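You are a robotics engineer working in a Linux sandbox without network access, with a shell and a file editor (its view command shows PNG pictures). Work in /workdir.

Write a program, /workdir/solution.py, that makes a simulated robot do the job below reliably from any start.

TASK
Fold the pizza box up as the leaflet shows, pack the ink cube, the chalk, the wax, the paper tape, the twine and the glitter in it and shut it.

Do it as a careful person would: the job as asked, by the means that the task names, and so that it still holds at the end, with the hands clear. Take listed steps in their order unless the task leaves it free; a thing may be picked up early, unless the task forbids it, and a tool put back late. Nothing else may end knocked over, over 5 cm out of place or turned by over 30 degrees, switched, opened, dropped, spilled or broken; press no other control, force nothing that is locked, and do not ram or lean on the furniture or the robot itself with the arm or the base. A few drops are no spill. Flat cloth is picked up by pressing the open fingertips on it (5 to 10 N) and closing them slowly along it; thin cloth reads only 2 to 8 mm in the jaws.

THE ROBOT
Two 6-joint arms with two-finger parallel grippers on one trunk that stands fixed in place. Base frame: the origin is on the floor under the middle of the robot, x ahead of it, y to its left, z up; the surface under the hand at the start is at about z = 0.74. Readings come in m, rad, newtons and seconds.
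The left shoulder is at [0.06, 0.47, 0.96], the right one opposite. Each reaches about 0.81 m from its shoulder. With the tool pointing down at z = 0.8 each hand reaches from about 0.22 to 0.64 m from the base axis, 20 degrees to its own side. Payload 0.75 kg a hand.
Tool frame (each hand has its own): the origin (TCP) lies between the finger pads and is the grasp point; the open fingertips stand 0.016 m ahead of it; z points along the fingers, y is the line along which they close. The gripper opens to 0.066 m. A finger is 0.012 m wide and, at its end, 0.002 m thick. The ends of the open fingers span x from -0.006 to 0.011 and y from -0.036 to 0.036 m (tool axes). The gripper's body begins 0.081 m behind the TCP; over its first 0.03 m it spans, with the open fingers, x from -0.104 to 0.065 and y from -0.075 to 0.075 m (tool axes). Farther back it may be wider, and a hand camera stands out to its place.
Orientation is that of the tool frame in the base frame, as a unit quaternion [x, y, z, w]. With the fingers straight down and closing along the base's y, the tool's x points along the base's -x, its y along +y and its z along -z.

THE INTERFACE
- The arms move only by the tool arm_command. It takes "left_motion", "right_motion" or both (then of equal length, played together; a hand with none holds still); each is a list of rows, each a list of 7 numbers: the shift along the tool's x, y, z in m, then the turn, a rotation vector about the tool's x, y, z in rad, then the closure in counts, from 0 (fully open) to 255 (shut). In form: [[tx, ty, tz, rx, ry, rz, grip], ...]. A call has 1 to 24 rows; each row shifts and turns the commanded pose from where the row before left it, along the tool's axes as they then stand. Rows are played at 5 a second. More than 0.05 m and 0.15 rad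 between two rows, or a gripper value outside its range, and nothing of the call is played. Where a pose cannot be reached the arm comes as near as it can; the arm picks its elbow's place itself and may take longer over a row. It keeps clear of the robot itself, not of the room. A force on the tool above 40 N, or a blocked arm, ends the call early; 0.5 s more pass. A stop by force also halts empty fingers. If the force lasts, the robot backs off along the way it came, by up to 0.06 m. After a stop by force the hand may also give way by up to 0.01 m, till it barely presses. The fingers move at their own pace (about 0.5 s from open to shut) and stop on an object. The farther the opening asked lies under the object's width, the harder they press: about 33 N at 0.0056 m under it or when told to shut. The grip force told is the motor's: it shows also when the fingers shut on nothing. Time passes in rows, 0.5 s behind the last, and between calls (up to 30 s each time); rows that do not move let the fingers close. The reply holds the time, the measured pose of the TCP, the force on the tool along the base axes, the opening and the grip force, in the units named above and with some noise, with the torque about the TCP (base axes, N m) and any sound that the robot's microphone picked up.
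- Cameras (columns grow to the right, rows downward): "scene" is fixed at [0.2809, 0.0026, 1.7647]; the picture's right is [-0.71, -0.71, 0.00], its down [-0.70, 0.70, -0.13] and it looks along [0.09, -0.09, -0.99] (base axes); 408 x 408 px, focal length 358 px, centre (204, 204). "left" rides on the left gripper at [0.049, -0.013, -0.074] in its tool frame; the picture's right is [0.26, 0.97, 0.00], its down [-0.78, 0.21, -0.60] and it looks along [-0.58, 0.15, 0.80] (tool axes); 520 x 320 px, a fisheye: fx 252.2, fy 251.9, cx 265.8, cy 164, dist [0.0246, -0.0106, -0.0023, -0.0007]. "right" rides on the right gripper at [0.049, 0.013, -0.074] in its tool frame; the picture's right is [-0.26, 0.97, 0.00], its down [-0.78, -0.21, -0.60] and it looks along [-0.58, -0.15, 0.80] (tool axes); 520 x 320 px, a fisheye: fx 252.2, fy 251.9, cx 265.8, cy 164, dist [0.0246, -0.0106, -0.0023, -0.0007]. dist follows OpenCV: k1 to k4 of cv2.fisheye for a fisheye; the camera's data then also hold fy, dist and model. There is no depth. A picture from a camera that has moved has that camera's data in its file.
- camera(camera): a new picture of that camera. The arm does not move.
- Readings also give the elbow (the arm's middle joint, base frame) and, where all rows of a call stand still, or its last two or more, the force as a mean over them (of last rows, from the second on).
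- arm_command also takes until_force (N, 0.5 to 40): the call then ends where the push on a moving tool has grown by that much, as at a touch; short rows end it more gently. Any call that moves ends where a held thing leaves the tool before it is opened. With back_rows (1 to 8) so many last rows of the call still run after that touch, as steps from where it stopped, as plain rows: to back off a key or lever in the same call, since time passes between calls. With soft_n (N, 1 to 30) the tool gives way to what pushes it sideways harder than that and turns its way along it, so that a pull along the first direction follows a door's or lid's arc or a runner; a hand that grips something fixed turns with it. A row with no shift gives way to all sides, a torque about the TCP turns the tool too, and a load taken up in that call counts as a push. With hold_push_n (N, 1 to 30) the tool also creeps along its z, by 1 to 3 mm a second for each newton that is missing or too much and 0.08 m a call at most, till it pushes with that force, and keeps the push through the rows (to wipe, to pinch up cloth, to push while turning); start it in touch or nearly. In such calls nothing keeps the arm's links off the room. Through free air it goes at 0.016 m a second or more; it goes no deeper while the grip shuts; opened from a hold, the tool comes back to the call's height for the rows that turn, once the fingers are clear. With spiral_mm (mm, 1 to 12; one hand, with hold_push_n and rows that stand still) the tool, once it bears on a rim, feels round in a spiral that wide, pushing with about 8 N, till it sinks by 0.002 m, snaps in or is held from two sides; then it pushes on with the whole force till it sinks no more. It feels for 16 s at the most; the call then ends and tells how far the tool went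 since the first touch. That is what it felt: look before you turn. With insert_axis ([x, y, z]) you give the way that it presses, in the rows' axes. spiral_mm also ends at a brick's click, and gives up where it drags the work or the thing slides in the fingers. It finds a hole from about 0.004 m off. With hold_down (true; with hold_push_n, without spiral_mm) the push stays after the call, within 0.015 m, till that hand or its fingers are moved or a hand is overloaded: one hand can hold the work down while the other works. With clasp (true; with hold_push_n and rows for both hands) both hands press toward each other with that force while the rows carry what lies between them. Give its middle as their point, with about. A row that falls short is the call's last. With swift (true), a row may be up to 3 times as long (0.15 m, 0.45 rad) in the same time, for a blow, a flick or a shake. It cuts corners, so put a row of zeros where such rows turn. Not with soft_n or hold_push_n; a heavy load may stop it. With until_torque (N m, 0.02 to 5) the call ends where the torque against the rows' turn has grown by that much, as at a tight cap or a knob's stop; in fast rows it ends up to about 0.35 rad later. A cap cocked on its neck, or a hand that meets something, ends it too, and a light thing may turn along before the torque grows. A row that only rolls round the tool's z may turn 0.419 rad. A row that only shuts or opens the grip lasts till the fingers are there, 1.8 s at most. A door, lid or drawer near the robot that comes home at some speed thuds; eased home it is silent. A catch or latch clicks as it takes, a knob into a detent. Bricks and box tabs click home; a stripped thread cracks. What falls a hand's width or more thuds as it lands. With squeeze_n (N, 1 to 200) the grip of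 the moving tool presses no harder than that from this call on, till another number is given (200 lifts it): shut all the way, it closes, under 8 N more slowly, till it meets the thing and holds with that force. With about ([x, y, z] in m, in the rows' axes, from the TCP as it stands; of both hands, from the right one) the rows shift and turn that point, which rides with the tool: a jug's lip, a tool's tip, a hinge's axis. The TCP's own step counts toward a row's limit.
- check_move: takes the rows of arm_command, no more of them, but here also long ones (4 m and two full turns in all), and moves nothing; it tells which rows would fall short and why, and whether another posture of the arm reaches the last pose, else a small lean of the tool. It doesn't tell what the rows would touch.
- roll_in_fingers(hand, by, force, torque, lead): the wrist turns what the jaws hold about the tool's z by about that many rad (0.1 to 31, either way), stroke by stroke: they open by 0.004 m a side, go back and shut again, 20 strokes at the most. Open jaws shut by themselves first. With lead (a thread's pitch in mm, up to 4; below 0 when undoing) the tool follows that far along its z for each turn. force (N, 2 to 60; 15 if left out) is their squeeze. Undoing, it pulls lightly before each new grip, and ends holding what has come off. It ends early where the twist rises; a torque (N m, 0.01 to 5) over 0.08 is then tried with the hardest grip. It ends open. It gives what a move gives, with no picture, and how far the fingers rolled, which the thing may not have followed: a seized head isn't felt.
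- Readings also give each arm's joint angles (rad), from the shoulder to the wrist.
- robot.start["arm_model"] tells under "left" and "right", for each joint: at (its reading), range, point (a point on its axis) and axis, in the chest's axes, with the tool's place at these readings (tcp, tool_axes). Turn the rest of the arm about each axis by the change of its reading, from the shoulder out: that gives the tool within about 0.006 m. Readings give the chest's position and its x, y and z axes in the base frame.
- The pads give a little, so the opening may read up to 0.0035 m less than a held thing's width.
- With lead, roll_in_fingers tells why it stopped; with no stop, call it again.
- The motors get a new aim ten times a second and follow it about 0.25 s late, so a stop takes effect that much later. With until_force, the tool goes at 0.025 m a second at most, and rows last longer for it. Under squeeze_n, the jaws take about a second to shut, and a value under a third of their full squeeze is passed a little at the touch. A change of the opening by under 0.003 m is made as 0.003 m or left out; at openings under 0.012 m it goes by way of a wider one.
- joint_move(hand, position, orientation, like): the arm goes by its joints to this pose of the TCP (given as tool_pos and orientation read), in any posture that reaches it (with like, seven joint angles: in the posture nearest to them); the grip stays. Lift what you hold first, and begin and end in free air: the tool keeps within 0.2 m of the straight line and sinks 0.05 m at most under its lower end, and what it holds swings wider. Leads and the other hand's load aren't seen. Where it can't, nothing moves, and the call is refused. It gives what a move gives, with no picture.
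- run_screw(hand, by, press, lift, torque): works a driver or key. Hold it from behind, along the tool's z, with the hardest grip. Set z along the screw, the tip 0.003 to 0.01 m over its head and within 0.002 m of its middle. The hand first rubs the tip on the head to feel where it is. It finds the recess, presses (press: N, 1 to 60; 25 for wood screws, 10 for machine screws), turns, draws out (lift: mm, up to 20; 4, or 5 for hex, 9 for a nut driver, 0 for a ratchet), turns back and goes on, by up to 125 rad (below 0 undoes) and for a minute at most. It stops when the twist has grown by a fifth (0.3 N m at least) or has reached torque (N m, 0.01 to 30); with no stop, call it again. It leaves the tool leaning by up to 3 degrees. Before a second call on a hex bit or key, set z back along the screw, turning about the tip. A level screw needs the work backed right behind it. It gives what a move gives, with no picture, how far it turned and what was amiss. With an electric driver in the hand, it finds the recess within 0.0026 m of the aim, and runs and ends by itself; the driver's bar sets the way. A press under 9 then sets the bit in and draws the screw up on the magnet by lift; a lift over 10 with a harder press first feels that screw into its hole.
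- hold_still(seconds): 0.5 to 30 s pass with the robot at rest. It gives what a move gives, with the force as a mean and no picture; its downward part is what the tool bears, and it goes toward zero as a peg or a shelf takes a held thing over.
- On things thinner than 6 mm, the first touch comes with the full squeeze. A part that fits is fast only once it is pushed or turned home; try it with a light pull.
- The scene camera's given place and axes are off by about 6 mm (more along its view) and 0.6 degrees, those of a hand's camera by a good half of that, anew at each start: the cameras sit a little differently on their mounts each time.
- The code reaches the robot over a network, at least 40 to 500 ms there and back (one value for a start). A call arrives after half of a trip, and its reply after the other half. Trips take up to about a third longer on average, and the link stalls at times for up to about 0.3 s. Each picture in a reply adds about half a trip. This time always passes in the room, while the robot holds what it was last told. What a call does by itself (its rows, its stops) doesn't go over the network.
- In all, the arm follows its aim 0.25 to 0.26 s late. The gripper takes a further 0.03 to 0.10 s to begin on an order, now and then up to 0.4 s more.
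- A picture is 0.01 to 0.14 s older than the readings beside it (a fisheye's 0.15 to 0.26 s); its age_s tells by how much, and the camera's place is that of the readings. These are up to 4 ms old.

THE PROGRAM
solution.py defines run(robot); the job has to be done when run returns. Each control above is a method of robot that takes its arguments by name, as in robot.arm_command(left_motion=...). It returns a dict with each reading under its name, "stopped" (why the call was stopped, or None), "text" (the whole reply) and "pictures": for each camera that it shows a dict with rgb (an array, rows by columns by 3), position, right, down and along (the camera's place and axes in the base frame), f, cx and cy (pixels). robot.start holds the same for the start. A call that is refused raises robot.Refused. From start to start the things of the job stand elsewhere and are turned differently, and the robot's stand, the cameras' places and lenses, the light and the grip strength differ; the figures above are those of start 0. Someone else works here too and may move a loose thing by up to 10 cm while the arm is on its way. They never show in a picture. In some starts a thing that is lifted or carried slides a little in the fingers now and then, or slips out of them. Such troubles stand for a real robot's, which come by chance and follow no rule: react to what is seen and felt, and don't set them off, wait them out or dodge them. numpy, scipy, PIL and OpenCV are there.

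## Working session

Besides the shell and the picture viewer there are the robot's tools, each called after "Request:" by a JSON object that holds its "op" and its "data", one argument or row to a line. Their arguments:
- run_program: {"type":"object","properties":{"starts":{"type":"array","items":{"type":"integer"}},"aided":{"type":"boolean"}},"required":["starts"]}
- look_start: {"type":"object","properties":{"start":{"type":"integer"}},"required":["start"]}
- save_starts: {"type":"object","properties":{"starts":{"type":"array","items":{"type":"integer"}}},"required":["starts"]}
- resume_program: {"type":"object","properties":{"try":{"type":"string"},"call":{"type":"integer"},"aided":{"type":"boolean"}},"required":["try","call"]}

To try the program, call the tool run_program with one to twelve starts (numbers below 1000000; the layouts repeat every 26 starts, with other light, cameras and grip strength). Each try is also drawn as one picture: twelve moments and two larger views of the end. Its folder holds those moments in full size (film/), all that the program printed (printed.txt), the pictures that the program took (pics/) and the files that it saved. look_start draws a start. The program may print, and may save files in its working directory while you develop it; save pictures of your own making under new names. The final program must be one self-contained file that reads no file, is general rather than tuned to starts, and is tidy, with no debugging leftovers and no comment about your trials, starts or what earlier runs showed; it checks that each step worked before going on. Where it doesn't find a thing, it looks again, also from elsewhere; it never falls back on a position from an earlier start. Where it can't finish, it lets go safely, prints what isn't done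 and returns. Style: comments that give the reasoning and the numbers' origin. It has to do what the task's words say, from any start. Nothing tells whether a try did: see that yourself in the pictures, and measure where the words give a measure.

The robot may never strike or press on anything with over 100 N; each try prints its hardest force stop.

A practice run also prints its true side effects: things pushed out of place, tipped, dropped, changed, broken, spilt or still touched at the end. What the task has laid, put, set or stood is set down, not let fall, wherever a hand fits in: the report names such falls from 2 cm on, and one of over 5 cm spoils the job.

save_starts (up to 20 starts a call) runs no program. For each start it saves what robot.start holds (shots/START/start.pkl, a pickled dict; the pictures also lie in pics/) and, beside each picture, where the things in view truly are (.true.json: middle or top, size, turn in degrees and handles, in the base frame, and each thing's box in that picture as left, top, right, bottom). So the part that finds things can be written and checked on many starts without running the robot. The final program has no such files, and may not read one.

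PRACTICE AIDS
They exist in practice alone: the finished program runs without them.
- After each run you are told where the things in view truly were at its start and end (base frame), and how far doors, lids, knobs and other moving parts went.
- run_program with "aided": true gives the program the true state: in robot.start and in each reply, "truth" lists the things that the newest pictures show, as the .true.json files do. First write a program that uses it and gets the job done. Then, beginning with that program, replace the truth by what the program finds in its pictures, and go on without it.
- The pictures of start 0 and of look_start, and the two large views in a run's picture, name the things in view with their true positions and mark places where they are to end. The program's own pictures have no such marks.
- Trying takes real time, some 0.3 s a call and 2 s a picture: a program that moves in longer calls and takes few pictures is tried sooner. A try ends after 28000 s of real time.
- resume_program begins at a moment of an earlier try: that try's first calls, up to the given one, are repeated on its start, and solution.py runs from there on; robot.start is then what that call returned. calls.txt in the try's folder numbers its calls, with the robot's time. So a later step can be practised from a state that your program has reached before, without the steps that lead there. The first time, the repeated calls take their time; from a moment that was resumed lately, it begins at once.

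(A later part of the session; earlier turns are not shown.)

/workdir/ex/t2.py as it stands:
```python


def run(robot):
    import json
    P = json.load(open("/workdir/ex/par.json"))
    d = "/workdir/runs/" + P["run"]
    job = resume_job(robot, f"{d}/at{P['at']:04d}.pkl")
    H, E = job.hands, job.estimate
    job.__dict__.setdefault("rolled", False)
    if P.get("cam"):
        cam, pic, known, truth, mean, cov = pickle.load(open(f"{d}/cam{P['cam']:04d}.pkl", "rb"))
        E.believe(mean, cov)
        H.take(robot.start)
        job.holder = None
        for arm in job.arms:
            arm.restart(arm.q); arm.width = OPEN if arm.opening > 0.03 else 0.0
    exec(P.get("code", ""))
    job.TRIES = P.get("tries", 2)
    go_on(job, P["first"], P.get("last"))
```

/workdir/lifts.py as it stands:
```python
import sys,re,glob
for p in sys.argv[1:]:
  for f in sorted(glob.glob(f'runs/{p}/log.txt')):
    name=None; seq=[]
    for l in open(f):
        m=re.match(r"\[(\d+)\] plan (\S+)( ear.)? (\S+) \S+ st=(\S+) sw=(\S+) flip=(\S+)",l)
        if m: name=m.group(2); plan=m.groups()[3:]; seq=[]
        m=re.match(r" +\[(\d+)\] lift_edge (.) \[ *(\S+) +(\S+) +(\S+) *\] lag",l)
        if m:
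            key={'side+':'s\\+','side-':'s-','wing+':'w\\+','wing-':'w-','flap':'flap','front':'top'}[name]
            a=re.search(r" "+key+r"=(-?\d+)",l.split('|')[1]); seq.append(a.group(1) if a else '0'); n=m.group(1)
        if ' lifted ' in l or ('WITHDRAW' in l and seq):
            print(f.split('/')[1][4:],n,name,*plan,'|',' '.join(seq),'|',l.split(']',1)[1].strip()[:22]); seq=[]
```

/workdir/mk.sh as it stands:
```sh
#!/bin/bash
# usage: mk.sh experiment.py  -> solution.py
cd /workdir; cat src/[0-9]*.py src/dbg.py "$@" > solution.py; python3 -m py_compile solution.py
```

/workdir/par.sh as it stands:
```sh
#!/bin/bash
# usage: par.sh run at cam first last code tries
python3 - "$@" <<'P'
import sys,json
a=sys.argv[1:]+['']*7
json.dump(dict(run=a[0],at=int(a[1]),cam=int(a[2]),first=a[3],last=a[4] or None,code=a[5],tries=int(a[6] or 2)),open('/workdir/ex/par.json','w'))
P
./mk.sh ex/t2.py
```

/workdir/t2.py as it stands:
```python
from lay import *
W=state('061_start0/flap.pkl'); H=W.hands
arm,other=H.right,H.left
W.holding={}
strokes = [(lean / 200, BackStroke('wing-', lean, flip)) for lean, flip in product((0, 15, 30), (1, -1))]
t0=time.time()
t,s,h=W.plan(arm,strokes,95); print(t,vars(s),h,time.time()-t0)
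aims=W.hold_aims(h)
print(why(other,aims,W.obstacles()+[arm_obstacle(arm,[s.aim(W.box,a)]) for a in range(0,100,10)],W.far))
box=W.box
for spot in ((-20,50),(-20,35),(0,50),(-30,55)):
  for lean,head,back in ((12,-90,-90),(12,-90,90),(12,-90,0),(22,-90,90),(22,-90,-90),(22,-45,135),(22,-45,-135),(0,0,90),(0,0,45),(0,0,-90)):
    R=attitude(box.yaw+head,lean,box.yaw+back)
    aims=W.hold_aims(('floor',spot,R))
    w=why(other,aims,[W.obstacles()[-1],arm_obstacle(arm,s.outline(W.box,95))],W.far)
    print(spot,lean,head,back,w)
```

Request:
{"op": "resume_program", "data": {
  "try": "099_start41",
  "call": 326,
  "aided": true
}}

```text
start 41: the program ran to its end; ended at 902 s after 83 calls; force stops 0; side effects: kit box lid is still touched; picture: runs/101_start41/film.png
truly, at the start (base frame, m): pizza box middle [0.378, -0.116, 0.741], turned -109.0 degrees; ink cube middle [0.296, 0.113, 0.757], turned -100.0 degrees; pizza box inside top [0.38, -0.117, 0.743], turned -109.0 degrees; chalk middle [0.371, 0.106, 0.757], turned -95.0 degrees; wax middle [0.446, 0.099, 0.757], turned -90.0 degrees; paper tape middle [0.352, -0.314, 0.757], turned -128.0 degrees; twine middle [0.415, -0.355, 0.757], turned -123.0 degrees; glitter middle [0.478, -0.396, 0.757], turned -118.0 degrees; first narrow board middle [0.371, 0.106, 0.744], turned -95.0 degrees; pizza box left front ear middle [0.328, 0.014, 0.741], turned to 0.0 degrees (shut 90.0, open 0.0); pizza box left side middle [0.413, -0.016, 0.741], turned to 0.0 degrees (shut 90.0, open 0.0); pizza box front wall middle [0.294, -0.087, 0.741], turned to -0.0 degrees (shut 90.0, open 0.0); pizza box wall top middle [0.273, -0.079, 0.741], turned to -0.0 degrees (shut 90.0, open 0.0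); second narrow board middle [0.415, -0.355, 0.744], turned -123.0 degrees; pizza box inner wall middle [0.252, -0.072, 0.741], turned to 0.0 degrees (shut 90.0, open 0.0); pizza box right side middle [0.343, -0.216, 0.741], turned to 0.0 degrees (shut 90.0, open 0.0)
truly, at the end (base frame, m): pizza box middle [0.284, -0.062, 0.742], turned -94.0 degrees; ink cube middle [0.296, 0.113, 0.757], turned -100.0 degrees; pizza box inside top [0.286, -0.062, 0.743], turned -94.0 degrees; chalk middle [0.371, 0.106, 0.757], turned -95.0 degrees; wax middle [0.446, 0.099, 0.757], turned -90.0 degrees; paper tape middle [0.352, -0.314, 0.757], turned -128.0 degrees; twine middle [0.415, -0.355, 0.757], turned -123.0 degrees; glitter middle [0.478, -0.396, 0.757], turned -118.0 degrees; pizza box lid middle [0.456, -0.074, 0.741], turned to 0.2 degrees (shut 90.0, open 0.0); pizza box left lid wing middle [0.464, 0.006, 0.756], turned to 97.1 degrees (shut 90.0, open 0.0); pizza box right lid wing middle [0.453, -0.155, 0.756], turned to 94.9 degrees (shut 90.0, open 0.0); pizza box back wall middle [0.373, -0.068, 0.741], turned to -0.2 degrees (shut 90.0, open 0.0); pizza box left back ear middle [0.356, -0.002, 0.761], turned to 84.6 degrees (shut 90.0, open 0.0); pizza box lid flap middle [0.535, -0.079, 0.741], turned to 0.2 degrees (shut 90.0, open 0.0); pizza box right back ear middle [0.348, -0.132, 0.761], turned to 83.9 degrees (shut 90.0, open 0.0); first narrow board middle [0.371, 0.106, 0.744], turned -95.0 degrees
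truly, parts that move: pizza box left front ear turns from 90 (shut) to 0 (open) degrees: 0 at the start, -26.7 to 151.1 on the way, 89.5 at the end; pizza box left side turns from 90 (shut) to 0 (open) degrees: 0 at the start, 0 to 145.7 on the way, 88.7 at the end; pizza box front wall turns from 90 (shut) to 0 (open) degrees: -0 at the start, -0 to 91.9 on the way, 89.2 at the end; pizza box wall top turns from 90 (shut) to 0 (open) degrees: -0 at the start, -0 to 85.8 on the way, 85.8 at the end; pizza box inner wall turns from 90 (shut) to 0 (open) degrees: 0 at the start, 0 to 120.5 on the way, 93.1 at the end; pizza box right side turns from 90 (shut) to 0 (open) degrees: 0 at the start, 0 to 145.4 on the way, 88.6 at the end; pizza box right back ear turns from 90 (shut) to 0 (open) degrees: 0 at the start, -26.1 to 150.3 on the way, 83.9 at the end; pizza box right front ear turns from 90 (shut) to 0 (open) degrees: 0 at the start, -26.1 to 151.7 on the way, 89.5 at the end
```

```bash
cd /workdir; grep -E "bend_flap|lifted|look|plan|PRINT" runs/101_start41/log.txt | cut -c1-200; ./par.sh 099_start45 297 0 "fold the left wing" "fold the left wing" "" 3
```

```text
[332] look r  True 0.80 err [-0.4  6.   0.8] front=89/90 top=86/89 inner=93/89 be+=85/85 s-=89/88 fe-=90/89 be-=84/84 0.2s
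[338] look r  True 0.85 err [-2.   5.   0.3] front=89/90 top=86/89 inner=93/89 be+=85/85 s-=89/88 fe-=90/89 be-=84/84 0.2s
[338] plan wing+ left 0.85 st=164 sw=-30 flip=1 up= end=167 [283. -59.  -3.] [array([164., -32.,   4.])] 4.0s
[343] look r  True 0.97 err [-2.2  5.4  0.2] be+=85/85 s-=89/88 be-=84/84 0.2s
[348] look l  True 0.95 err [-2.3  5.4  0.3] be+=85/84 be-=84/84 0.2s
[366] lifted 21 LOST be+=85 w+=27 be-=84
[367] look l ['wing+'] True 0.90 err [-0.8  4.   0.6] be+=85/84 w+=27/24 be-=84/84 0.3s
      [368] bend_flap l [153.  62.  21.] lag [-16. -14.  -1.] F [  9. -12.  -9.] o 46 r [160. -32.   5.] lag [-0. -3. -0.] F [ 1. -5. 25.] o 0 | be+=85 w+=84 be-=84 [-0.8  4.   0.6]
      [369] bend_flap l [159.  51.  11.] lag [-10.  -2.  -6.] F [-6. 15.  8.] o 24 r [160. -32.   5.] lag [-0. -3. -0.] F [-1. -1. 23.] o 0 | be+=85 w+=171 be-=84 [-0.8  4.   0.6]
      [371] bend_flap l [166.  79.  64.] lag [-2.  2.  0.] F [ 1. -2. -7.] o 24 r [160. -32.   5.] lag [-0. -3. -0.] F [-1. -1. 24.] o 0 | be+=85 w+=97 be-=84 [-0.8  4.   0.6]
      [372] bend_flap l [166.  79.  66.] lag [-2.  2.  2.] F [ 2. -1. -5.] o 66 | be+=85 w+=97 be-=84 [-0.8  4.   0.6]
[373] look l ['wing+'] True 1.00 err [-0.8  4.1  0.6] be+=85/84 w+=97/99 be-=84/84 0.5s
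[374] plan wing- right 2.43 st=164 sw=0 flip=1 up= end=167 [284. -60.  -3.] [array([164.,  32.,   7.])] 4.6s
[379] look l  True 0.77 err [0.  2.3 0.8] s+=89/88 be+=85/84 w+=97/97 be-=84/84 0.3s
[385] look r  True 0.79 err [-0.9  3.4  0.8] be+=85/84 w+=97/97 s-=89/89 be-=84/84 0.2s
[400] lifted 23  be+=85 w+=97 be-=84 w-=6
[401] look r  True 0.81 err [-1.6  2.7  1. ] be+=85/84 w+=97/96 be-=84/84 w-=6/9 0.2s
      [403] bend_flap r [162. -71.  28.] lag [-2.  5.  6.] F [ 9.  1. -6.] o 45 l [163.  30.   6.] lag [-1.  3. -1.] F [ 3.  5. 26.] o 0 | be+=85 w+=97 s-=89 be-=84 w-=68 [-1.6  2.7  1. ]
      [404] bend_flap r [161. -48.  17.] lag [-3.  4.  1.] F [-7. -8.  7.] o 24 l [163.  30.   6.] lag [-1.  3. -1.] F [-2.  6. 25.] o 0 | be+=85 w+=97 s-=89 be-=84 w-=153 [-1.6  2.7  1. ]
      [405] bend_flap r [160. -46.  11.] lag [-3.  4.  1.] F [-7. -6.  8.] o 24 l [163.  30.   6.] lag [-1.  3. -1.] F [-5.  5. 24.] o 0 | be+=85 w+=97 s-=89 be-=84 w-=167 [-1.6  2.7  1. ]
      [407] bend_flap r [164. -78.  67.] lag [0. 0. 4.] F [-1.  0. -6.] o 24 l [163.  30.   6.] lag [-1.  3. -1.] F [-1.  2. 24.] o 0 | be+=85 w+=97 be-=84 w-=95 [-1.6  2.7  1. ]
      [408] bend_flap r [164. -78.  68.] lag [ 1. -0.  5.] F [ 0.  1. -6.] o 66 | be+=85 w+=97 be-=84 w-=95 [-1.6  2.7  1. ]
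[409] look r ['wing-'] True 0.77 err [-0.3  3.5  1.2] be+=85/84 w+=97/96 be-=84/83 w-=95/95 0.5s
```

Request:
{"op": "resume_program", "data": {
  "try": "099_start45",
  "call": 297,
  "aided": true
}}

```text
start 45: the program ran to its end; ended at 850 s after 57 calls; force stops 0; side effects: none; picture: runs/102_start45/film.png
truly, at the start (base frame, m): pizza box middle [0.345, -0.093, 0.741], turned -73.0 degrees; ink cube middle [0.62, 0.111, 0.757], turned 71.0 degrees; pizza box inside top [0.347, -0.092, 0.743], turned -73.0 degrees; chalk middle [0.548, 0.129, 0.757], turned 76.0 degrees; wax middle [0.475, 0.147, 0.757], turned 81.0 degrees; paper tape middle [0.477, -0.346, 0.757], turned -115.0 degrees; twine middle [0.547, -0.371, 0.757], turned -110.0 degrees; glitter middle [0.618, -0.397, 0.757], turned -105.0 degrees; pizza box left back ear middle [0.4, 0.034, 0.741], turned to 0.0 degrees (shut 90.0, open 0.0); pizza box left side middle [0.315, 0.009, 0.741], turned to 0.0 degrees (shut 90.0, open 0.0); pizza box left lid wing middle [0.485, 0.049, 0.741], turned to 0.0 degrees (shut 90.0, open 0.0); pizza box left front ear middle [0.229, -0.017, 0.741], turned to 0.0 degrees (shut 90.0, open 0.0); pizza box back wall middle [0.43, -0.068, 0.741], turned to -0.0 degrees (shut 90.0, open 0.0); pizza box right side middle [0.376, -0.195, 0.741], turned to 0.0 degrees (shut 90.0, open 0.0); first narrow board middle [0.548, 0.129, 0.744], turned 76.0 degrees; pizza box right front ear middle [0.289, -0.22, 0.741], turned to 0.0 degrees (shut 90.0, open 0.0)
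truly, at the end (base frame, m): pizza box middle [0.309, -0.043, 0.742], turned -89.0 degrees; ink cube middle [0.62, 0.111, 0.757], turned 71.0 degrees; pizza box inside top [0.311, -0.043, 0.743], turned -89.0 degrees; chalk middle [0.548, 0.129, 0.757], turned 76.0 degrees; wax middle [0.475, 0.147, 0.757], turned 81.0 degrees; paper tape middle [0.477, -0.346, 0.757], turned -115.0 degrees; twine middle [0.547, -0.371, 0.757], turned -110.0 degrees; glitter middle [0.618, -0.397, 0.757], turned -105.0 degrees; pizza box left lid wing middle [0.482, 0.04, 0.756], turned to 98.1 degrees (shut 90.0, open 0.0); pizza box left back ear middle [0.375, 0.022, 0.761], turned to 85.4 degrees (shut 90.0, open 0.0); pizza box lid middle [0.481, -0.04, 0.741], turned to 0.0 degrees (shut 90.0, open 0.0); pizza box back wall middle [0.398, -0.042, 0.742], turned to -0.0 degrees (shut 90.0, open 0.0); first narrow board middle [0.548, 0.129, 0.744], turned 76.0 degrees; pizza box lid flap middle [0.56, -0.039, 0.742], turned to 0.3 degrees (shut 90.0, open 0.0); pizza box left side middle [0.307, 0.043, 0.761], turned to 89.7 degrees (shut 90.0, open 0.0); pizza box right back ear middle [0.378, -0.107, 0.761], turned to 85.2 degrees (shut 90.0, open 0.0)
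truly, parts that move: pizza box left back ear turns from 90 (shut) to 0 (open) degrees: 0 at the start, -30.2 to 149.8 on the way, 85.4 at the end; pizza box left side turns from 90 (shut) to 0 (open) degrees: 0 at the start, 0 to 147.2 on the way, 89.7 at the end; pizza box left lid wing turns from 90 (shut) to 0 (open) degrees: 0 at the start, 0 to 172 on the way, 98.1 at the end; pizza box left front ear turns from 90 (shut) to 0 (open) degrees: 0 at the start, -30.3 to 151.4 on the way, 89.5 at the end; pizza box back wall turns from 90 (shut) to 0 (open) degrees: -0 at the start, -0.4 to 0.3 on the way, -0 at the end; pizza box right side turns from 90 (shut) to 0 (open) degrees: 0 at the start, 0 to 146.7 on the way, 89.7 at the end; pizza box right front ear turns from 90 (shut) to 0 (open) degrees: 0 at the start, -28.2 to 150.6 on the way, 89.5 at the end; pizza box right back ear turns from 90 (shut) to 0 (open) degrees: 0 at the start, -28.2 to 150.9 on the way, 85.2 at the end
```

```bash
cd /workdir; grep -E "bend_flap|lifted|look|plan|PRINT" runs/102_start45/log.txt | cut -c1-200; grep -E "lifted" runs/09[2-9]_*/log.txt | grep -E "w[+-]|flap" | sed -E 's/runs.//; s/.log.txt//' | awk '{print $1,$3,$4,$5,$6,$7,$8,$9}' | head -5; python3 lifts.py '099_*' | tail -30
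```

```text
[303] look r  True 0.88 err [-7.2  2.4 -0.1] front=89/90 top=93/88 inner=86/89 s+=90/91 be+=86/86 s-=90/89 be-=85/85 0.2s
[309] look r  True 0.88 err [-8.1  2.4 -0.3] front=89/90 top=93/88 inner=86/89 s+=90/91 be+=86/85 s-=90/89 be-=85/85 0.2s
[309] plan wing+ left 0.75 st=184 sw=-30 flip=1 up= end=167 [300. -42.   2.] [array([184., -32.,   5.])] 5.7s
[312] look r  True 0.87 err [-8.2  2.6 -0.3] be+=86/85 s-=90/89 be-=85/85 0.3s
[317] look l  True 0.96 err [-7.8  2.4 -0.3] be+=86/85 be-=85/85 0.3s
[334] lifted 26  be+=86 w+=21 be-=85
[335] look l  True 0.89 err [-7.3  2.1 -0.5] be+=86/85 w+=21/9 be-=85/85 0.3s
      [337] bend_flap l [174.  60.  21.] lag [-14. -16.  -1.] F [ 11. -11.  -7.] o 46 r [182. -30.   2.] lag [-0. -2. -1.] F [-3. -8. 26.] o 0 | be+=86 w+=93 be-=85 [-6.3  3.1 -0.5]
      [338] bend_flap l [180.  48.  11.] lag [-9. -6. -7.] F [-9. 14.  7.] o 24 r [182. -30.   3.] lag [-0. -2. -1.] F [-2. -5. 26.] o 0 | be+=85 w+=171 be-=85 [-6.3  3.1 -0.5]
      [340] bend_flap l [189.  77.  63.] lag [ 1.  0. -1.] F [-0. -0. -7.] o 24 r [182. -30.   3.] lag [ 0. -2. -1.] F [-7. -5. 24.] o 0 | be+=85 w+=98 be-=85 [-6.3  3.1 -0.5]
      [341] bend_flap l [189.  77.  65.] lag [1. 0. 1.] F [-0.  0. -6.] o 66 | be+=85 w+=98 be-=85 [-6.3  3.1 -0.5]
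[342] look l ['wing+'] False 0.59 err [-6.3  3.1 -0.5] be+=85/85 w+=98/9 be-=85/85 0.7s
[354] look l ['wing+'] True 0.87 err [-7.8 -0.2 -0. ] s+=90/90 be+=85/84 w+=98/98 be-=85/85 0.6s
092_start10:[323] 19 LOST be+=85 w+=34 s-=88 be-=85 
092_start10:[360] 20 LOST be+=85 w+=96 s-=88 be-=85 w-=28
092_start10:[402] 26 flap=6 be+=85 w+=95 s-=88 be-=85 w-=95
092_start11:[306] 32 be+=86 s-=89 be-=85 w-=19  
092_start11:[338] 22 s+=89 be+=86 w+=8 s-=89 be-=85 w-=96
start47 124 side+ left 0 0 -1 | 0 0 2 3 5 8 10 14 15 22 25 9 9 | lifted 24  s+=9 s-=84 
start47 250 front left 15 15 1 | 0 0 2 4 5 8 10 13 14 17 44 23 23 | lifted 24 LOST top=23 
start47 365 wing- right 164 0 1 | 0 0 2 2 4 7 8 8 10 11 13 14 18 19 30 30 30 | lifted 18 LOST be+=85 
start47 411 wing+ left 184 -30 1 | 0 0 0 2 3 4 5 7 10 12 20 22 24 5 5 | lifted 23  s+=90 be+=8
start47 454 flap right -25 30 1 | 0 3 4 10 12 12 15 15 18 18 22 22 27 8 8 | lifted 26  flap=8 be+=
start48 50 side- right 0 0 1 | 0 0 0 3 6 6 9 10 12 13 15 38 30 30 | lifted 15 LOST s-=30
start48 96 side+ left 0 0 -1 | 0 0 0 2 4 6 8 9 12 13 15 17 26 10 10 | lifted 25  s+=10 s-=81
start48 217 front right 0 -15 1 | 0 0 2 3 5 7 12 13 15 22 34 15 15 15 | lifted 27 LOST top=15 
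start48 321 wing- right 164 15 1 | 0 3 4 5 5 6 9 12 13 15 17 19 26 15 22 | lifted 27  s+=89 be+=8
start48 355 wing+ left 164 0 1 | 0 2 2 3 8 8 10 13 14 17 46 44 44 | lifted 15 LOST be+=85 
start48 387 flap left 25 -30 -1 | 5 9 9 11 12 13 16 18 22 27 7 7 | lifted 26  flap=7 s+=8
start49 52 side- right 0 0 -1 | 0 2 4 5 7 9 10 12 14 15 17 21 25 9 9 | lifted 25  s-=9
start49 96 side+ left 0 0 1 | 0 0 2 3 6 7 9 11 13 14 23 9 9 | lifted 22  s+=9 s-=84 
start49 217 front left 15 15 1 | 0 0 0 3 5 8 11 14 25 38 16 16 | lifted 29  top=16 fe+=
start49 327 wing- right 164 0 1 | 2 3 4 6 8 9 11 12 16 52 33 33 | lifted 16 LOST be+=85 
start49 375 wing+ left 184 -30 1 | 0 0 2 3 4 6 7 8 8 10 13 14 16 19 20 29 7 19 | lifted 27  be+=85 w+=1
start49 427 flap right -25 30 1 | 0 4 4 8 11 11 15 15 18 19 21 23 8 8 | lifted 24  flap=8 be+=
start50 51 side+ left 0 0 1 | 0 0 0 2 3 4 8 11 13 14 16 17 30 16 16 | lifted 17 LOST s+=16
start50 98 side- right 0 0 1 | 0 0 2 3 5 6 9 10 12 13 19 21 24 8 8 | lifted 23  s+=85 fe+=-
start50 219 front left 0 0 1 | 0 0 2 6 7 9 10 11 0 0 0 | lifted 21 LOST s+=85 f
start50 268 front left 15 0 -1 | 0 0 2 4 7 9 11 13 15 15 21 4 4 | lifted 29  top=4 s+=85
start50 363 wing+ left 164 0 -1 | 0 2 3 7 8 10 11 15 18 18 21 24 9 9 | lifted 23  s+=90 be+=8
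start50 398 wing- right 184 15 1 | 0 2 3 5 6 7 9 10 12 14 16 23 21 23 | lifted 23  be+=85 w+=9
start50 440 flap right -25 30 1 | 0 0 6 7 8 12 12 13 18 20 22 8 8 | lifted 22  flap=8 be+=
start51 50 side+ left 0 0 1 | 0 0 2 4 5 8 8 11 12 15 16 25 10 10 | lifted 26  s+=10
start51 95 side- right 0 0 1 | 0 0 3 4 5 7 9 11 13 16 19 22 8 8 | lifted 22  s+=83 fe+=-
start51 228 front right -15 0 1 | 0 2 4 6 8 11 12 14 15 19 32 16 16 | lifted 31  top=16 fe+=
start51 339 wing+ left 164 0 -1 | 0 2 3 4 6 7 9 11 12 14 15 18 73 33 33 | lifted 18 LOST s+=89 b
start51 383 wing- right 164 0 1 | 0 4 4 5 8 10 12 12 16 17 19 55 28 28 | lifted 18 LOST s+=89 b
start51 427 flap right 0 30 1 | 2 3 5 9 10 10 12 13 14 14 14 14 0 0 | lifted 22  s+=89 be+=8
```

```bash
cd /workdir; ./par.sh 099_start45 297 335 "fold the left wing" "fold the left wing" "
job.holder=H.right; job.pressure=28; H.right.command=H.right.drive(-28*UP); H.right.in_step=H.left.in_step=True
E.expect({'wing+':6},2)
job.bend_flap(FlapStroke(H.left,'wing+',167,184,-30,1)); raise SystemExit" 1
```

```text
(no output)
```

Request:
{"op": "resume_program", "data": {
  "try": "099_start45",
  "call": 335,
  "aided": true
}}

```text
start 45: the program ran to its end; ended at 815 s after 7 calls; force stops 0; side effects: kit box lid is still touched; picture: runs/103_start45/film.png
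truly, at the start (base frame, m): pizza box middle [0.345, -0.093, 0.741], turned -73.0 degrees; ink cube middle [0.62, 0.111, 0.757], turned 71.0 degrees; pizza box inside top [0.347, -0.092, 0.743], turned -73.0 degrees; chalk middle [0.548, 0.129, 0.757], turned 76.0 degrees; wax middle [0.475, 0.147, 0.757], turned 81.0 degrees; paper tape middle [0.477, -0.346, 0.757], turned -115.0 degrees; twine middle [0.547, -0.371, 0.757], turned -110.0 degrees; glitter middle [0.618, -0.397, 0.757], turned -105.0 degrees; pizza box left back ear middle [0.4, 0.034, 0.741], turned to 0.0 degrees (shut 90.0, open 0.0); pizza box left side middle [0.315, 0.009, 0.741], turned to 0.0 degrees (shut 90.0, open 0.0); pizza box left lid wing middle [0.485, 0.049, 0.741], turned to 0.0 degrees (shut 90.0, open 0.0); pizza box left front ear middle [0.229, -0.017, 0.741], turned to 0.0 degrees (shut 90.0, open 0.0); pizza box back wall middle [0.43, -0.068, 0.741], turned to -0.0 degrees (shut 90.0, open 0.0); pizza box right side middle [0.376, -0.195, 0.741], turned to 0.0 degrees (shut 90.0, open 0.0); first narrow board middle [0.548, 0.129, 0.744], turned 76.0 degrees; pizza box right front ear middle [0.289, -0.22, 0.741], turned to 0.0 degrees (shut 90.0, open 0.0)
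truly, at the end (base frame, m): pizza box middle [0.309, -0.045, 0.742], turned -89.0 degrees; ink cube middle [0.62, 0.111, 0.757], turned 71.0 degrees; pizza box inside top [0.311, -0.045, 0.743], turned -89.0 degrees; chalk middle [0.548, 0.129, 0.757], turned 76.0 degrees; wax middle [0.475, 0.147, 0.757], turned 81.0 degrees; paper tape middle [0.477, -0.346, 0.757], turned -115.0 degrees; twine middle [0.547, -0.371, 0.757], turned -110.0 degrees; glitter middle [0.618, -0.397, 0.757], turned -105.0 degrees; pizza box lid middle [0.482, -0.041, 0.741], turned to 0.1 degrees (shut 90.0, open 0.0); pizza box right lid wing middle [0.486, -0.137, 0.742], turned to 0.3 degrees (shut 90.0, open 0.0); pizza box lid flap middle [0.561, -0.039, 0.741], turned to 0.3 degrees (shut 90.0, open 0.0); pizza box left lid wing middle [0.482, 0.056, 0.743], turned to 4.7 degrees (shut 90.0, open 0.0); pizza box back wall middle [0.398, -0.043, 0.741], turned to -0.1 degrees (shut 90.0, open 0.0); pizza box left back ear middle [0.375, 0.021, 0.761], turned to 85.4 degrees (shut 90.0, open 0.0); first narrow board middle [0.548, 0.129, 0.744], turned 76.0 degrees; pizza box right side middle [0.311, -0.131, 0.761], turned to 89.7 degrees (shut 90.0, open 0.0)
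truly, parts that move: pizza box left back ear turns from 90 (shut) to 0 (open) degrees: 0 at the start, 0 to 85.5 on the way, 85.4 at the end; pizza box left side turns from 90 (shut) to 0 (open) degrees: 0 at the start, 0 to 89.8 on the way, 89.8 at the end; pizza box left lid wing turns from 90 (shut) to 0 (open) degrees: 0 at the start, 0 to 21.9 on the way, 4.7 at the end; pizza box left front ear turns from 90 (shut) to 0 (open) degrees: 0 at the start, 0 to 0 on the way, 0 at the end; pizza box back wall turns from 90 (shut) to 0 (open) degrees: -0 at the start, -0.2 to 0.1 on the way, -0.1 at the end; pizza box right side turns from 90 (shut) to 0 (open) degrees: 0 at the start, 0 to 89.8 on the way, 89.7 at the end; pizza box right front ear turns from 90 (shut) to 0 (open) degrees: 0 at the start, 0 to 0 on the way, 0 at the end; pizza box wall top turns from 90 (shut) to 0 (open) degrees: 93.3 at the start, 93.3 to 93.3 on the way, 93.3 at the end
```

```bash
cd /workdir; cat runs/103_start45/log.txt | cut -c1-200; ./par.sh 099_start41 326 369 "fold the left wing" "fold the left wing" "
job.holder=H.right; job.pressure=28; H.right.command=H.right.drive(-28*UP); H.right.in_step=H.left.in_step=True
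E.expect({'wing+':6},2)
job.bend_flap(FlapStroke(H.left,'wing+',167,164,-30,1)); raise SystemExit" 1
```

```text
      [299] bend_flap l [165.  47.  38.] lag [-24. -29.  16.] F [  7. -10.  -5.] o 45 r [182. -32.   2.] lag [-0.  0. -0.] F [-0. -6. 25.] o 0 | be+=85 w+=5 be-=85 [-8.5  3.3  1.1]
      [300] bend_flap l [172.  47.  16.] lag [-16.  -7.  -1.] F [-7.  8.  5.] o 24 r [182. -32.   3.] lag [-0.  0. -0.] F [ 0. -4. 27.] o 0 | be+=85 w+=5 be-=85 [-8.5  3.3  1.1]
      [301] bend_flap l [175.  48.  13.] lag [-13.  -4.  -2.] F [-10.  13.   4.] o 24 r [182. -32.   3.] lag [-0.  0. -0.] F [-3. -5. 27.] o 0 | be+=85 w+=5 be-=85 [-8.5  3.3  1.1]
      [303] bend_flap l [189.  80.  72.] lag [1. 3. 8.] F [ 0.  1. -8.] o 24 r [182. -33.   3.] lag [-0.  0.  0.] F [-7. -5. 24.] o 0 | be+=85 w+=5 be-=85 [-8.5  3.3  1.1]
      [304] bend_flap l [190.  79.  75.] lag [ 2.  2. 11.] F [-2.  2. -7.] o 66 | be+=85 w+=5 be-=85 [-8.5  3.3  1.1]
```

Request:
{"op": "resume_program", "data": {
  "try": "099_start41",
  "call": 369,
  "aided": true
}}

```text
start 41: the program ran to its end; ended at 833 s after 7 calls; force stops 0; side effects: kit box lid is still touched; picture: runs/104_start41/film.png
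truly, at the start (base frame, m): pizza box middle [0.378, -0.116, 0.741], turned -109.0 degrees; ink cube middle [0.296, 0.113, 0.757], turned -100.0 degrees; pizza box inside top [0.38, -0.117, 0.743], turned -109.0 degrees; chalk middle [0.371, 0.106, 0.757], turned -95.0 degrees; wax middle [0.446, 0.099, 0.757], turned -90.0 degrees; paper tape middle [0.352, -0.314, 0.757], turned -128.0 degrees; twine middle [0.415, -0.355, 0.757], turned -123.0 degrees; glitter middle [0.478, -0.396, 0.757], turned -118.0 degrees; first narrow board middle [0.371, 0.106, 0.744], turned -95.0 degrees; pizza box left front ear middle [0.328, 0.014, 0.741], turned to 0.0 degrees (shut 90.0, open 0.0); pizza box left side middle [0.413, -0.016, 0.741], turned to 0.0 degrees (shut 90.0, open 0.0); pizza box front wall middle [0.294, -0.087, 0.741], turned to -0.0 degrees (shut 90.0, open 0.0); pizza box wall top middle [0.273, -0.079, 0.741], turned to -0.0 degrees (shut 90.0, open 0.0); second narrow board middle [0.415, -0.355, 0.744], turned -123.0 degrees; pizza box inner wall middle [0.252, -0.072, 0.741], turned to 0.0 degrees (shut 90.0, open 0.0); pizza box right side middle [0.343, -0.216, 0.741], turned to 0.0 degrees (shut 90.0, open 0.0)
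truly, at the end (base frame, m): pizza box middle [0.284, -0.063, 0.742], turned -94.0 degrees; ink cube middle [0.296, 0.113, 0.757], turned -100.0 degrees; pizza box inside top [0.286, -0.064, 0.743], turned -94.0 degrees; chalk middle [0.371, 0.106, 0.757], turned -95.0 degrees; wax middle [0.446, 0.099, 0.757], turned -90.0 degrees; paper tape middle [0.352, -0.314, 0.757], turned -128.0 degrees; twine middle [0.415, -0.355, 0.757], turned -123.0 degrees; glitter middle [0.478, -0.396, 0.757], turned -118.0 degrees; pizza box lid middle [0.456, -0.076, 0.741], turned to 0.1 degrees (shut 90.0, open 0.0); pizza box right lid wing middle [0.451, -0.173, 0.742], turned to 0.4 degrees (shut 90.0, open 0.0); pizza box back wall middle [0.372, -0.07, 0.741], turned to -0.1 degrees (shut 90.0, open 0.0); pizza box left lid wing middle [0.465, 0.019, 0.743], turned to 5.8 degrees (shut 90.0, open 0.0); pizza box right back ear middle [0.347, -0.133, 0.761], turned to 83.9 degrees (shut 90.0, open 0.0); pizza box lid flap middle [0.534, -0.082, 0.741], turned to 0.2 degrees (shut 90.0, open 0.0); pizza box left back ear middle [0.356, -0.004, 0.761], turned to 84.7 degrees (shut 90.0, open 0.0); first narrow board middle [0.371, 0.106, 0.744], turned -95.0 degrees
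truly, parts that move: pizza box left front ear turns from 90 (shut) to 0 (open) degrees: 0 at the start, 0 to 0 on the way, 0 at the end; pizza box left side turns from 90 (shut) to 0 (open) degrees: 0 at the start, 0 to 88.8 on the way, 88.7 at the end; pizza box front wall turns from 90 (shut) to 0 (open) degrees: -0 at the start, -0 to 89.2 on the way, 89.2 at the end; pizza box wall top turns from 90 (shut) to 0 (open) degrees: -0 at the start, -0 to 85.8 on the way, 85.8 at the end; pizza box inner wall turns from 90 (shut) to 0 (open) degrees: 0 at the start, 0 to 93.1 on the way, 93.1 at the end; pizza box right side turns from 90 (shut) to 0 (open) degrees: 0 at the start, 0 to 88.8 on the way, 88.7 at the end; pizza box left back ear turns from 90 (shut) to 0 (open) degrees: 84.7 at the start, 84.7 to 84.7 on the way, 84.7 at the end; pizza box right back ear turns from 90 (shut) to 0 (open) degrees: 84 at the start, 83.9 to 84 on the way, 83.9 at the end
```

```bash
cd /workdir; cat runs/104_start41/log.txt | cut -c1-200
```

```text
      [328] bend_flap l [145.  47.  37.] lag [-23. -29.  15.] F [  8. -16.  -6.] o 45 r [162. -36.   4.] lag [-0.  0.  0.] F [ 4. -3. 25.] o 0 | s+=89 be+=85 w+=6 be-=84 [-1.5  5.3  1.6]
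      [329] bend_flap l [152.  46.  15.] lag [-16.  -7.  -2.] F [-7. 14.  4.] o 24 r [162. -36.   4.] lag [-0.  0.  0.] F [-0. -4. 22.] o 0 | be+=85 w+=6 be-=84 [-1.5  4.3  1.6]
      [330] bend_flap l [155.  48.  13.] lag [-13.  -5.  -2.] F [-7. 12.  4.] o 24 r [162. -36.   4.] lag [0. 0. 0.] F [ 4.  0. 23.] o 0 | be+=85 w+=6 be-=84 [-1.5  4.3  1.6]
      [332] bend_flap l [168.  79.  71.] lag [0. 1. 8.] F [ 2. -4. -6.] o 24 r [162. -36.   4.] lag [-0.  0.  0.] F [ 2.  1. 24.] o 0 | be+=85 w+=6 be-=84 [-1.5  4.3  1.6]
      [333] bend_flap l [169.  79.  74.] lag [ 1.  1. 11.] F [  7. -11.  -6.] o 66 | be+=85 w+=6 be-=84 [-1.5  4.3  1.6]
```

```bash
cd /workdir; ./par.sh 099_start41 326 369 "fold the left wing" "fold the left wing" "
job.holder=H.right; job.pressure=28; H.right.command=H.right.drive(-28*UP); H.right.in_step=True
H.jump(H.left,H.left.now)
E.expect({'wing+':6},2)
job.bend_flap(FlapStroke(H.left,'wing+',167,164,-30,1)); raise SystemExit" 1
```

```text
(no output)
```

Request:
{"op": "resume_program", "data": {
  "try": "099_start41",
  "call": 369,
  "aided": true
}}

```text
start 41: the program ran to its end; ended at 833 s after 8 calls; force stops 0; side effects: kit box lid is still touched; picture: runs/105_start41/film.png
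truly, at the start (base frame, m): pizza box middle [0.378, -0.116, 0.741], turned -109.0 degrees; ink cube middle [0.296, 0.113, 0.757], turned -100.0 degrees; pizza box inside top [0.38, -0.117, 0.743], turned -109.0 degrees; chalk middle [0.371, 0.106, 0.757], turned -95.0 degrees; wax middle [0.446, 0.099, 0.757], turned -90.0 degrees; paper tape middle [0.352, -0.314, 0.757], turned -128.0 degrees; twine middle [0.415, -0.355, 0.757], turned -123.0 degrees; glitter middle [0.478, -0.396, 0.757], turned -118.0 degrees; first narrow board middle [0.371, 0.106, 0.744], turned -95.0 degrees; pizza box left front ear middle [0.328, 0.014, 0.741], turned to 0.0 degrees (shut 90.0, open 0.0); pizza box left side middle [0.413, -0.016, 0.741], turned to 0.0 degrees (shut 90.0, open 0.0); pizza box front wall middle [0.294, -0.087, 0.741], turned to -0.0 degrees (shut 90.0, open 0.0); pizza box wall top middle [0.273, -0.079, 0.741], turned to -0.0 degrees (shut 90.0, open 0.0); second narrow board middle [0.415, -0.355, 0.744], turned -123.0 degrees; pizza box inner wall middle [0.252, -0.072, 0.741], turned to 0.0 degrees (shut 90.0, open 0.0); pizza box right side middle [0.343, -0.216, 0.741], turned to 0.0 degrees (shut 90.0, open 0.0)
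truly, at the end (base frame, m): pizza box middle [0.287, -0.061, 0.742], turned -96.0 degrees; ink cube middle [0.296, 0.113, 0.757], turned -100.0 degrees; pizza box inside top [0.289, -0.061, 0.743], turned -96.0 degrees; chalk middle [0.371, 0.106, 0.757], turned -95.0 degrees; wax middle [0.446, 0.099, 0.757], turned -90.0 degrees; paper tape middle [0.352, -0.314, 0.757], turned -128.0 degrees; glitter middle [0.478, -0.396, 0.757], turned -118.0 degrees; pizza box lid middle [0.458, -0.08, 0.741], turned to 0.1 degrees (shut 90.0, open 0.0); pizza box right lid wing middle [0.45, -0.176, 0.742], turned to 0.4 degrees (shut 90.0, open 0.0); pizza box left lid wing middle [0.469, 0.0, 0.756], turned to 95.7 degrees (shut 90.0, open 0.0); pizza box back wall middle [0.375, -0.071, 0.741], turned to -0.1 degrees (shut 90.0, open 0.0); pizza box right back ear middle [0.348, -0.133, 0.761], turned to 83.9 degrees (shut 90.0, open 0.0); pizza box lid flap middle [0.537, -0.088, 0.741], turned to 0.2 degrees (shut 90.0, open 0.0); pizza box left back ear middle [0.361, -0.004, 0.761], turned to 84.7 degrees (shut 90.0, open 0.0); first narrow board middle [0.371, 0.106, 0.744], turned -95.0 degrees; pizza box right side middle [0.278, -0.148, 0.761], turned to 88.6 degrees (shut 90.0, open 0.0)
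truly, parts that move: pizza box left front ear turns from 90 (shut) to 0 (open) degrees: 0 at the start, 0 to 0 on the way, 0 at the end; pizza box left side turns from 90 (shut) to 0 (open) degrees: 0 at the start, 0 to 88.7 on the way, 88.7 at the end; pizza box front wall turns from 90 (shut) to 0 (open) degrees: -0 at the start, -0 to -0 on the way, -0 at the end; pizza box wall top turns from 90 (shut) to 0 (open) degrees: -0 at the start, -0 to -0 on the way, -0 at the end; pizza box inner wall turns from 90 (shut) to 0 (open) degrees: 0 at the start, 0 to 0 on the way, 0 at the end; pizza box right side turns from 90 (shut) to 0 (open) degrees: 0 at the start, 0 to 88.7 on the way, 88.6 at the end; pizza box lid turns from 90 (shut) to 0 (open) degrees: 0.1 at the start, 0.1 to 0.1 on the way, 0.1 at the end; pizza box left lid wing turns from 90 (shut) to 0 (open) degrees: 5.8 at the start, 5.8 to 171.1 on the way, 95.7 at the end
```

```bash
cd /workdir; cat runs/105_start41/log.txt | cut -c1-200; ./par.sh 099_start45 297 335 "fold the left wing" "fold the left wing" "
job.holder=H.right; job.pressure=28; H.right.command=H.right.drive(-28*UP); H.right.in_step=True
H.jump(H.left,H.left.now)
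E.expect({'wing+':6},2)
job.bend_flap(FlapStroke(H.left,'wing+',167,184,-30,1)); raise SystemExit" 1
```

```text
      [329] bend_flap l [168.  81.  19.] lag [-0.  5. -3.] F [ 5.  1. -7.] o 47 r [162. -37.   4.] lag [ 0. -1. -0.] F [-1. -6. 25.] o 0 | s+=89 be+=85 w+=29 be-=84 [-1.5  4.3  2.6]
      [330] bend_flap l [169.  54.  18.] lag [0. 0. 1.] F [-2.  9.  9.] o 25 r [163. -39.   4.] lag [ 2. -3.  0.] F [-2. -5. 23.] o 0 | s+=89 be+=85 w+=132 be-=84 [-4.5  2.3  3.6]
      [331] bend_flap l [169.  49.  11.] lag [ 0.  0. -0.] F [-5. 11.  9.] o 24 r [163. -38.   4.] lag [ 2. -3.  0.] F [ 1. -3. 25.] o 0 | s+=89 be+=85 w+=168 be-=84 [-4.5  2.3  3.6]
      [333] bend_flap l [168.  77.  63.] lag [-0.  0. -1.] F [ 0. -0. -7.] o 24 r [163. -38.   4.] lag [ 2. -3.  0.] F [-6. -6. 25.] o 0 | be+=85 w+=96 s-=89 be-=84 [-4.5  2.3  3.6]
      [334] bend_flap l [167.  76.  64.] lag [-1. -0. -0.] F [ 0. -1. -7.] o 66 | be+=85 w+=96 s-=89 be-=84 [-4.5  2.3  3.6]
```

Request:
{"op": "resume_program", "data": {
  "try": "099_start45",
  "call": 335,
  "aided": true
}}

```text
start 45: the program ran to its end; ended at 815 s after 7 calls; force stops 0; side effects: kit box lid is still touched; picture: runs/106_start45/film.png
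truly, at the start (base frame, m): pizza box middle [0.345, -0.093, 0.741], turned -73.0 degrees; ink cube middle [0.62, 0.111, 0.757], turned 71.0 degrees; pizza box inside top [0.347, -0.092, 0.743], turned -73.0 degrees; chalk middle [0.548, 0.129, 0.757], turned 76.0 degrees; wax middle [0.475, 0.147, 0.757], turned 81.0 degrees; paper tape middle [0.477, -0.346, 0.757], turned -115.0 degrees; twine middle [0.547, -0.371, 0.757], turned -110.0 degrees; glitter middle [0.618, -0.397, 0.757], turned -105.0 degrees; pizza box left back ear middle [0.4, 0.034, 0.741], turned to 0.0 degrees (shut 90.0, open 0.0); pizza box left side middle [0.315, 0.009, 0.741], turned to 0.0 degrees (shut 90.0, open 0.0); pizza box left lid wing middle [0.485, 0.049, 0.741], turned to 0.0 degrees (shut 90.0, open 0.0); pizza box left front ear middle [0.229, -0.017, 0.741], turned to 0.0 degrees (shut 90.0, open 0.0); pizza box back wall middle [0.43, -0.068, 0.741], turned to -0.0 degrees (shut 90.0, open 0.0); pizza box right side middle [0.376, -0.195, 0.741], turned to 0.0 degrees (shut 90.0, open 0.0); first narrow board middle [0.548, 0.129, 0.744], turned 76.0 degrees; pizza box right front ear middle [0.289, -0.22, 0.741], turned to 0.0 degrees (shut 90.0, open 0.0)
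truly, at the end (base frame, m): pizza box middle [0.315, -0.041, 0.742], turned -92.0 degrees; ink cube middle [0.62, 0.111, 0.757], turned 71.0 degrees; pizza box inside top [0.316, -0.041, 0.743], turned -92.0 degrees; chalk middle [0.548, 0.129, 0.757], turned 76.0 degrees; wax middle [0.475, 0.147, 0.757], turned 81.0 degrees; paper tape middle [0.477, -0.346, 0.757], turned -115.0 degrees; twine middle [0.547, -0.371, 0.757], turned -110.0 degrees; glitter middle [0.618, -0.397, 0.757], turned -105.0 degrees; pizza box lid middle [0.487, -0.045, 0.741], turned to 0.1 degrees (shut 90.0, open 0.0); pizza box right lid wing middle [0.487, -0.142, 0.741], turned to 0.3 degrees (shut 90.0, open 0.0); pizza box left lid wing middle [0.492, 0.047, 0.751], turned to 44.0 degrees (shut 90.0, open 0.0); pizza box lid flap middle [0.566, -0.048, 0.741], turned to 0.3 degrees (shut 90.0, open 0.0); pizza box back wall middle [0.403, -0.043, 0.741], turned to -0.1 degrees (shut 90.0, open 0.0); first narrow board middle [0.548, 0.129, 0.744], turned 76.0 degrees; pizza box left side middle [0.317, 0.046, 0.761], turned to 89.7 degrees (shut 90.0, open 0.0); pizza box right side middle [0.312, -0.127, 0.761], turned to 89.7 degrees (shut 90.0, open 0.0)
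truly, parts that move: pizza box left back ear turns from 90 (shut) to 0 (open) degrees: 0 at the start, 0 to 85.5 on the way, 85.4 at the end; pizza box left side turns from 90 (shut) to 0 (open) degrees: 0 at the start, 0 to 89.8 on the way, 89.7 at the end; pizza box left lid wing turns from 90 (shut) to 0 (open) degrees: 0 at the start, 0 to 80.1 on the way, 44 at the end; pizza box left front ear turns from 90 (shut) to 0 (open) degrees: 0 at the start, 0 to 0 on the way, 0 at the end; pizza box back wall turns from 90 (shut) to 0 (open) degrees: -0 at the start, -0.1 to -0 on the way, -0.1 at the end; pizza box right side turns from 90 (shut) to 0 (open) degrees: 0 at the start, 0 to 89.7 on the way, 89.7 at the end; pizza box right front ear turns from 90 (shut) to 0 (open) degrees: 0 at the start, 0 to 0 on the way, 0 at the end; pizza box lid turns from 90 (shut) to 0 (open) degrees: 0.1 at the start, 0.1 to 0.1 on the way, 0.1 at the end
```

```bash
cd /workdir; cat runs/106_start45/log.txt | cut -c1-200
```

```text
      [300] bend_flap l [186.  82.  16.] lag [-3.  6. -7.] F [10. -3. -6.] o 47 r [183. -34.   2.] lag [ 0. -1. -0.] F [-3. -9. 28.] o 0 | s+=90 be+=85 w+=22 [-9.5  2.3  1.1]
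      [301] bend_flap l [189.  64.   7.] lag [  0.  10. -10.] F [-10.  18.   6.] o 25 r [185. -37.   3.] lag [ 2. -4. -0.] F [-6. -8. 28.] o 0 | s+=90 be+=85 w+=80 [-13.5  -0.7   3.1]
      [303] bend_flap l [189.  77.  65.] lag [1. 3. 0.] F [ 0.  1. -7.] o 24 r [186. -37.   3.] lag [ 3. -5. -0.] F [-9. -9. 27.] o 0 | s+=90 be+=85 w+=44 [-14.5  -0.7   4.1]
      [304] bend_flap l [190.  75.  69.] lag [2. 1. 4.] F [ 2. -2. -6.] o 66 | s+=90 be+=85 w+=44 [-14.5  -0.7   4.1]
```

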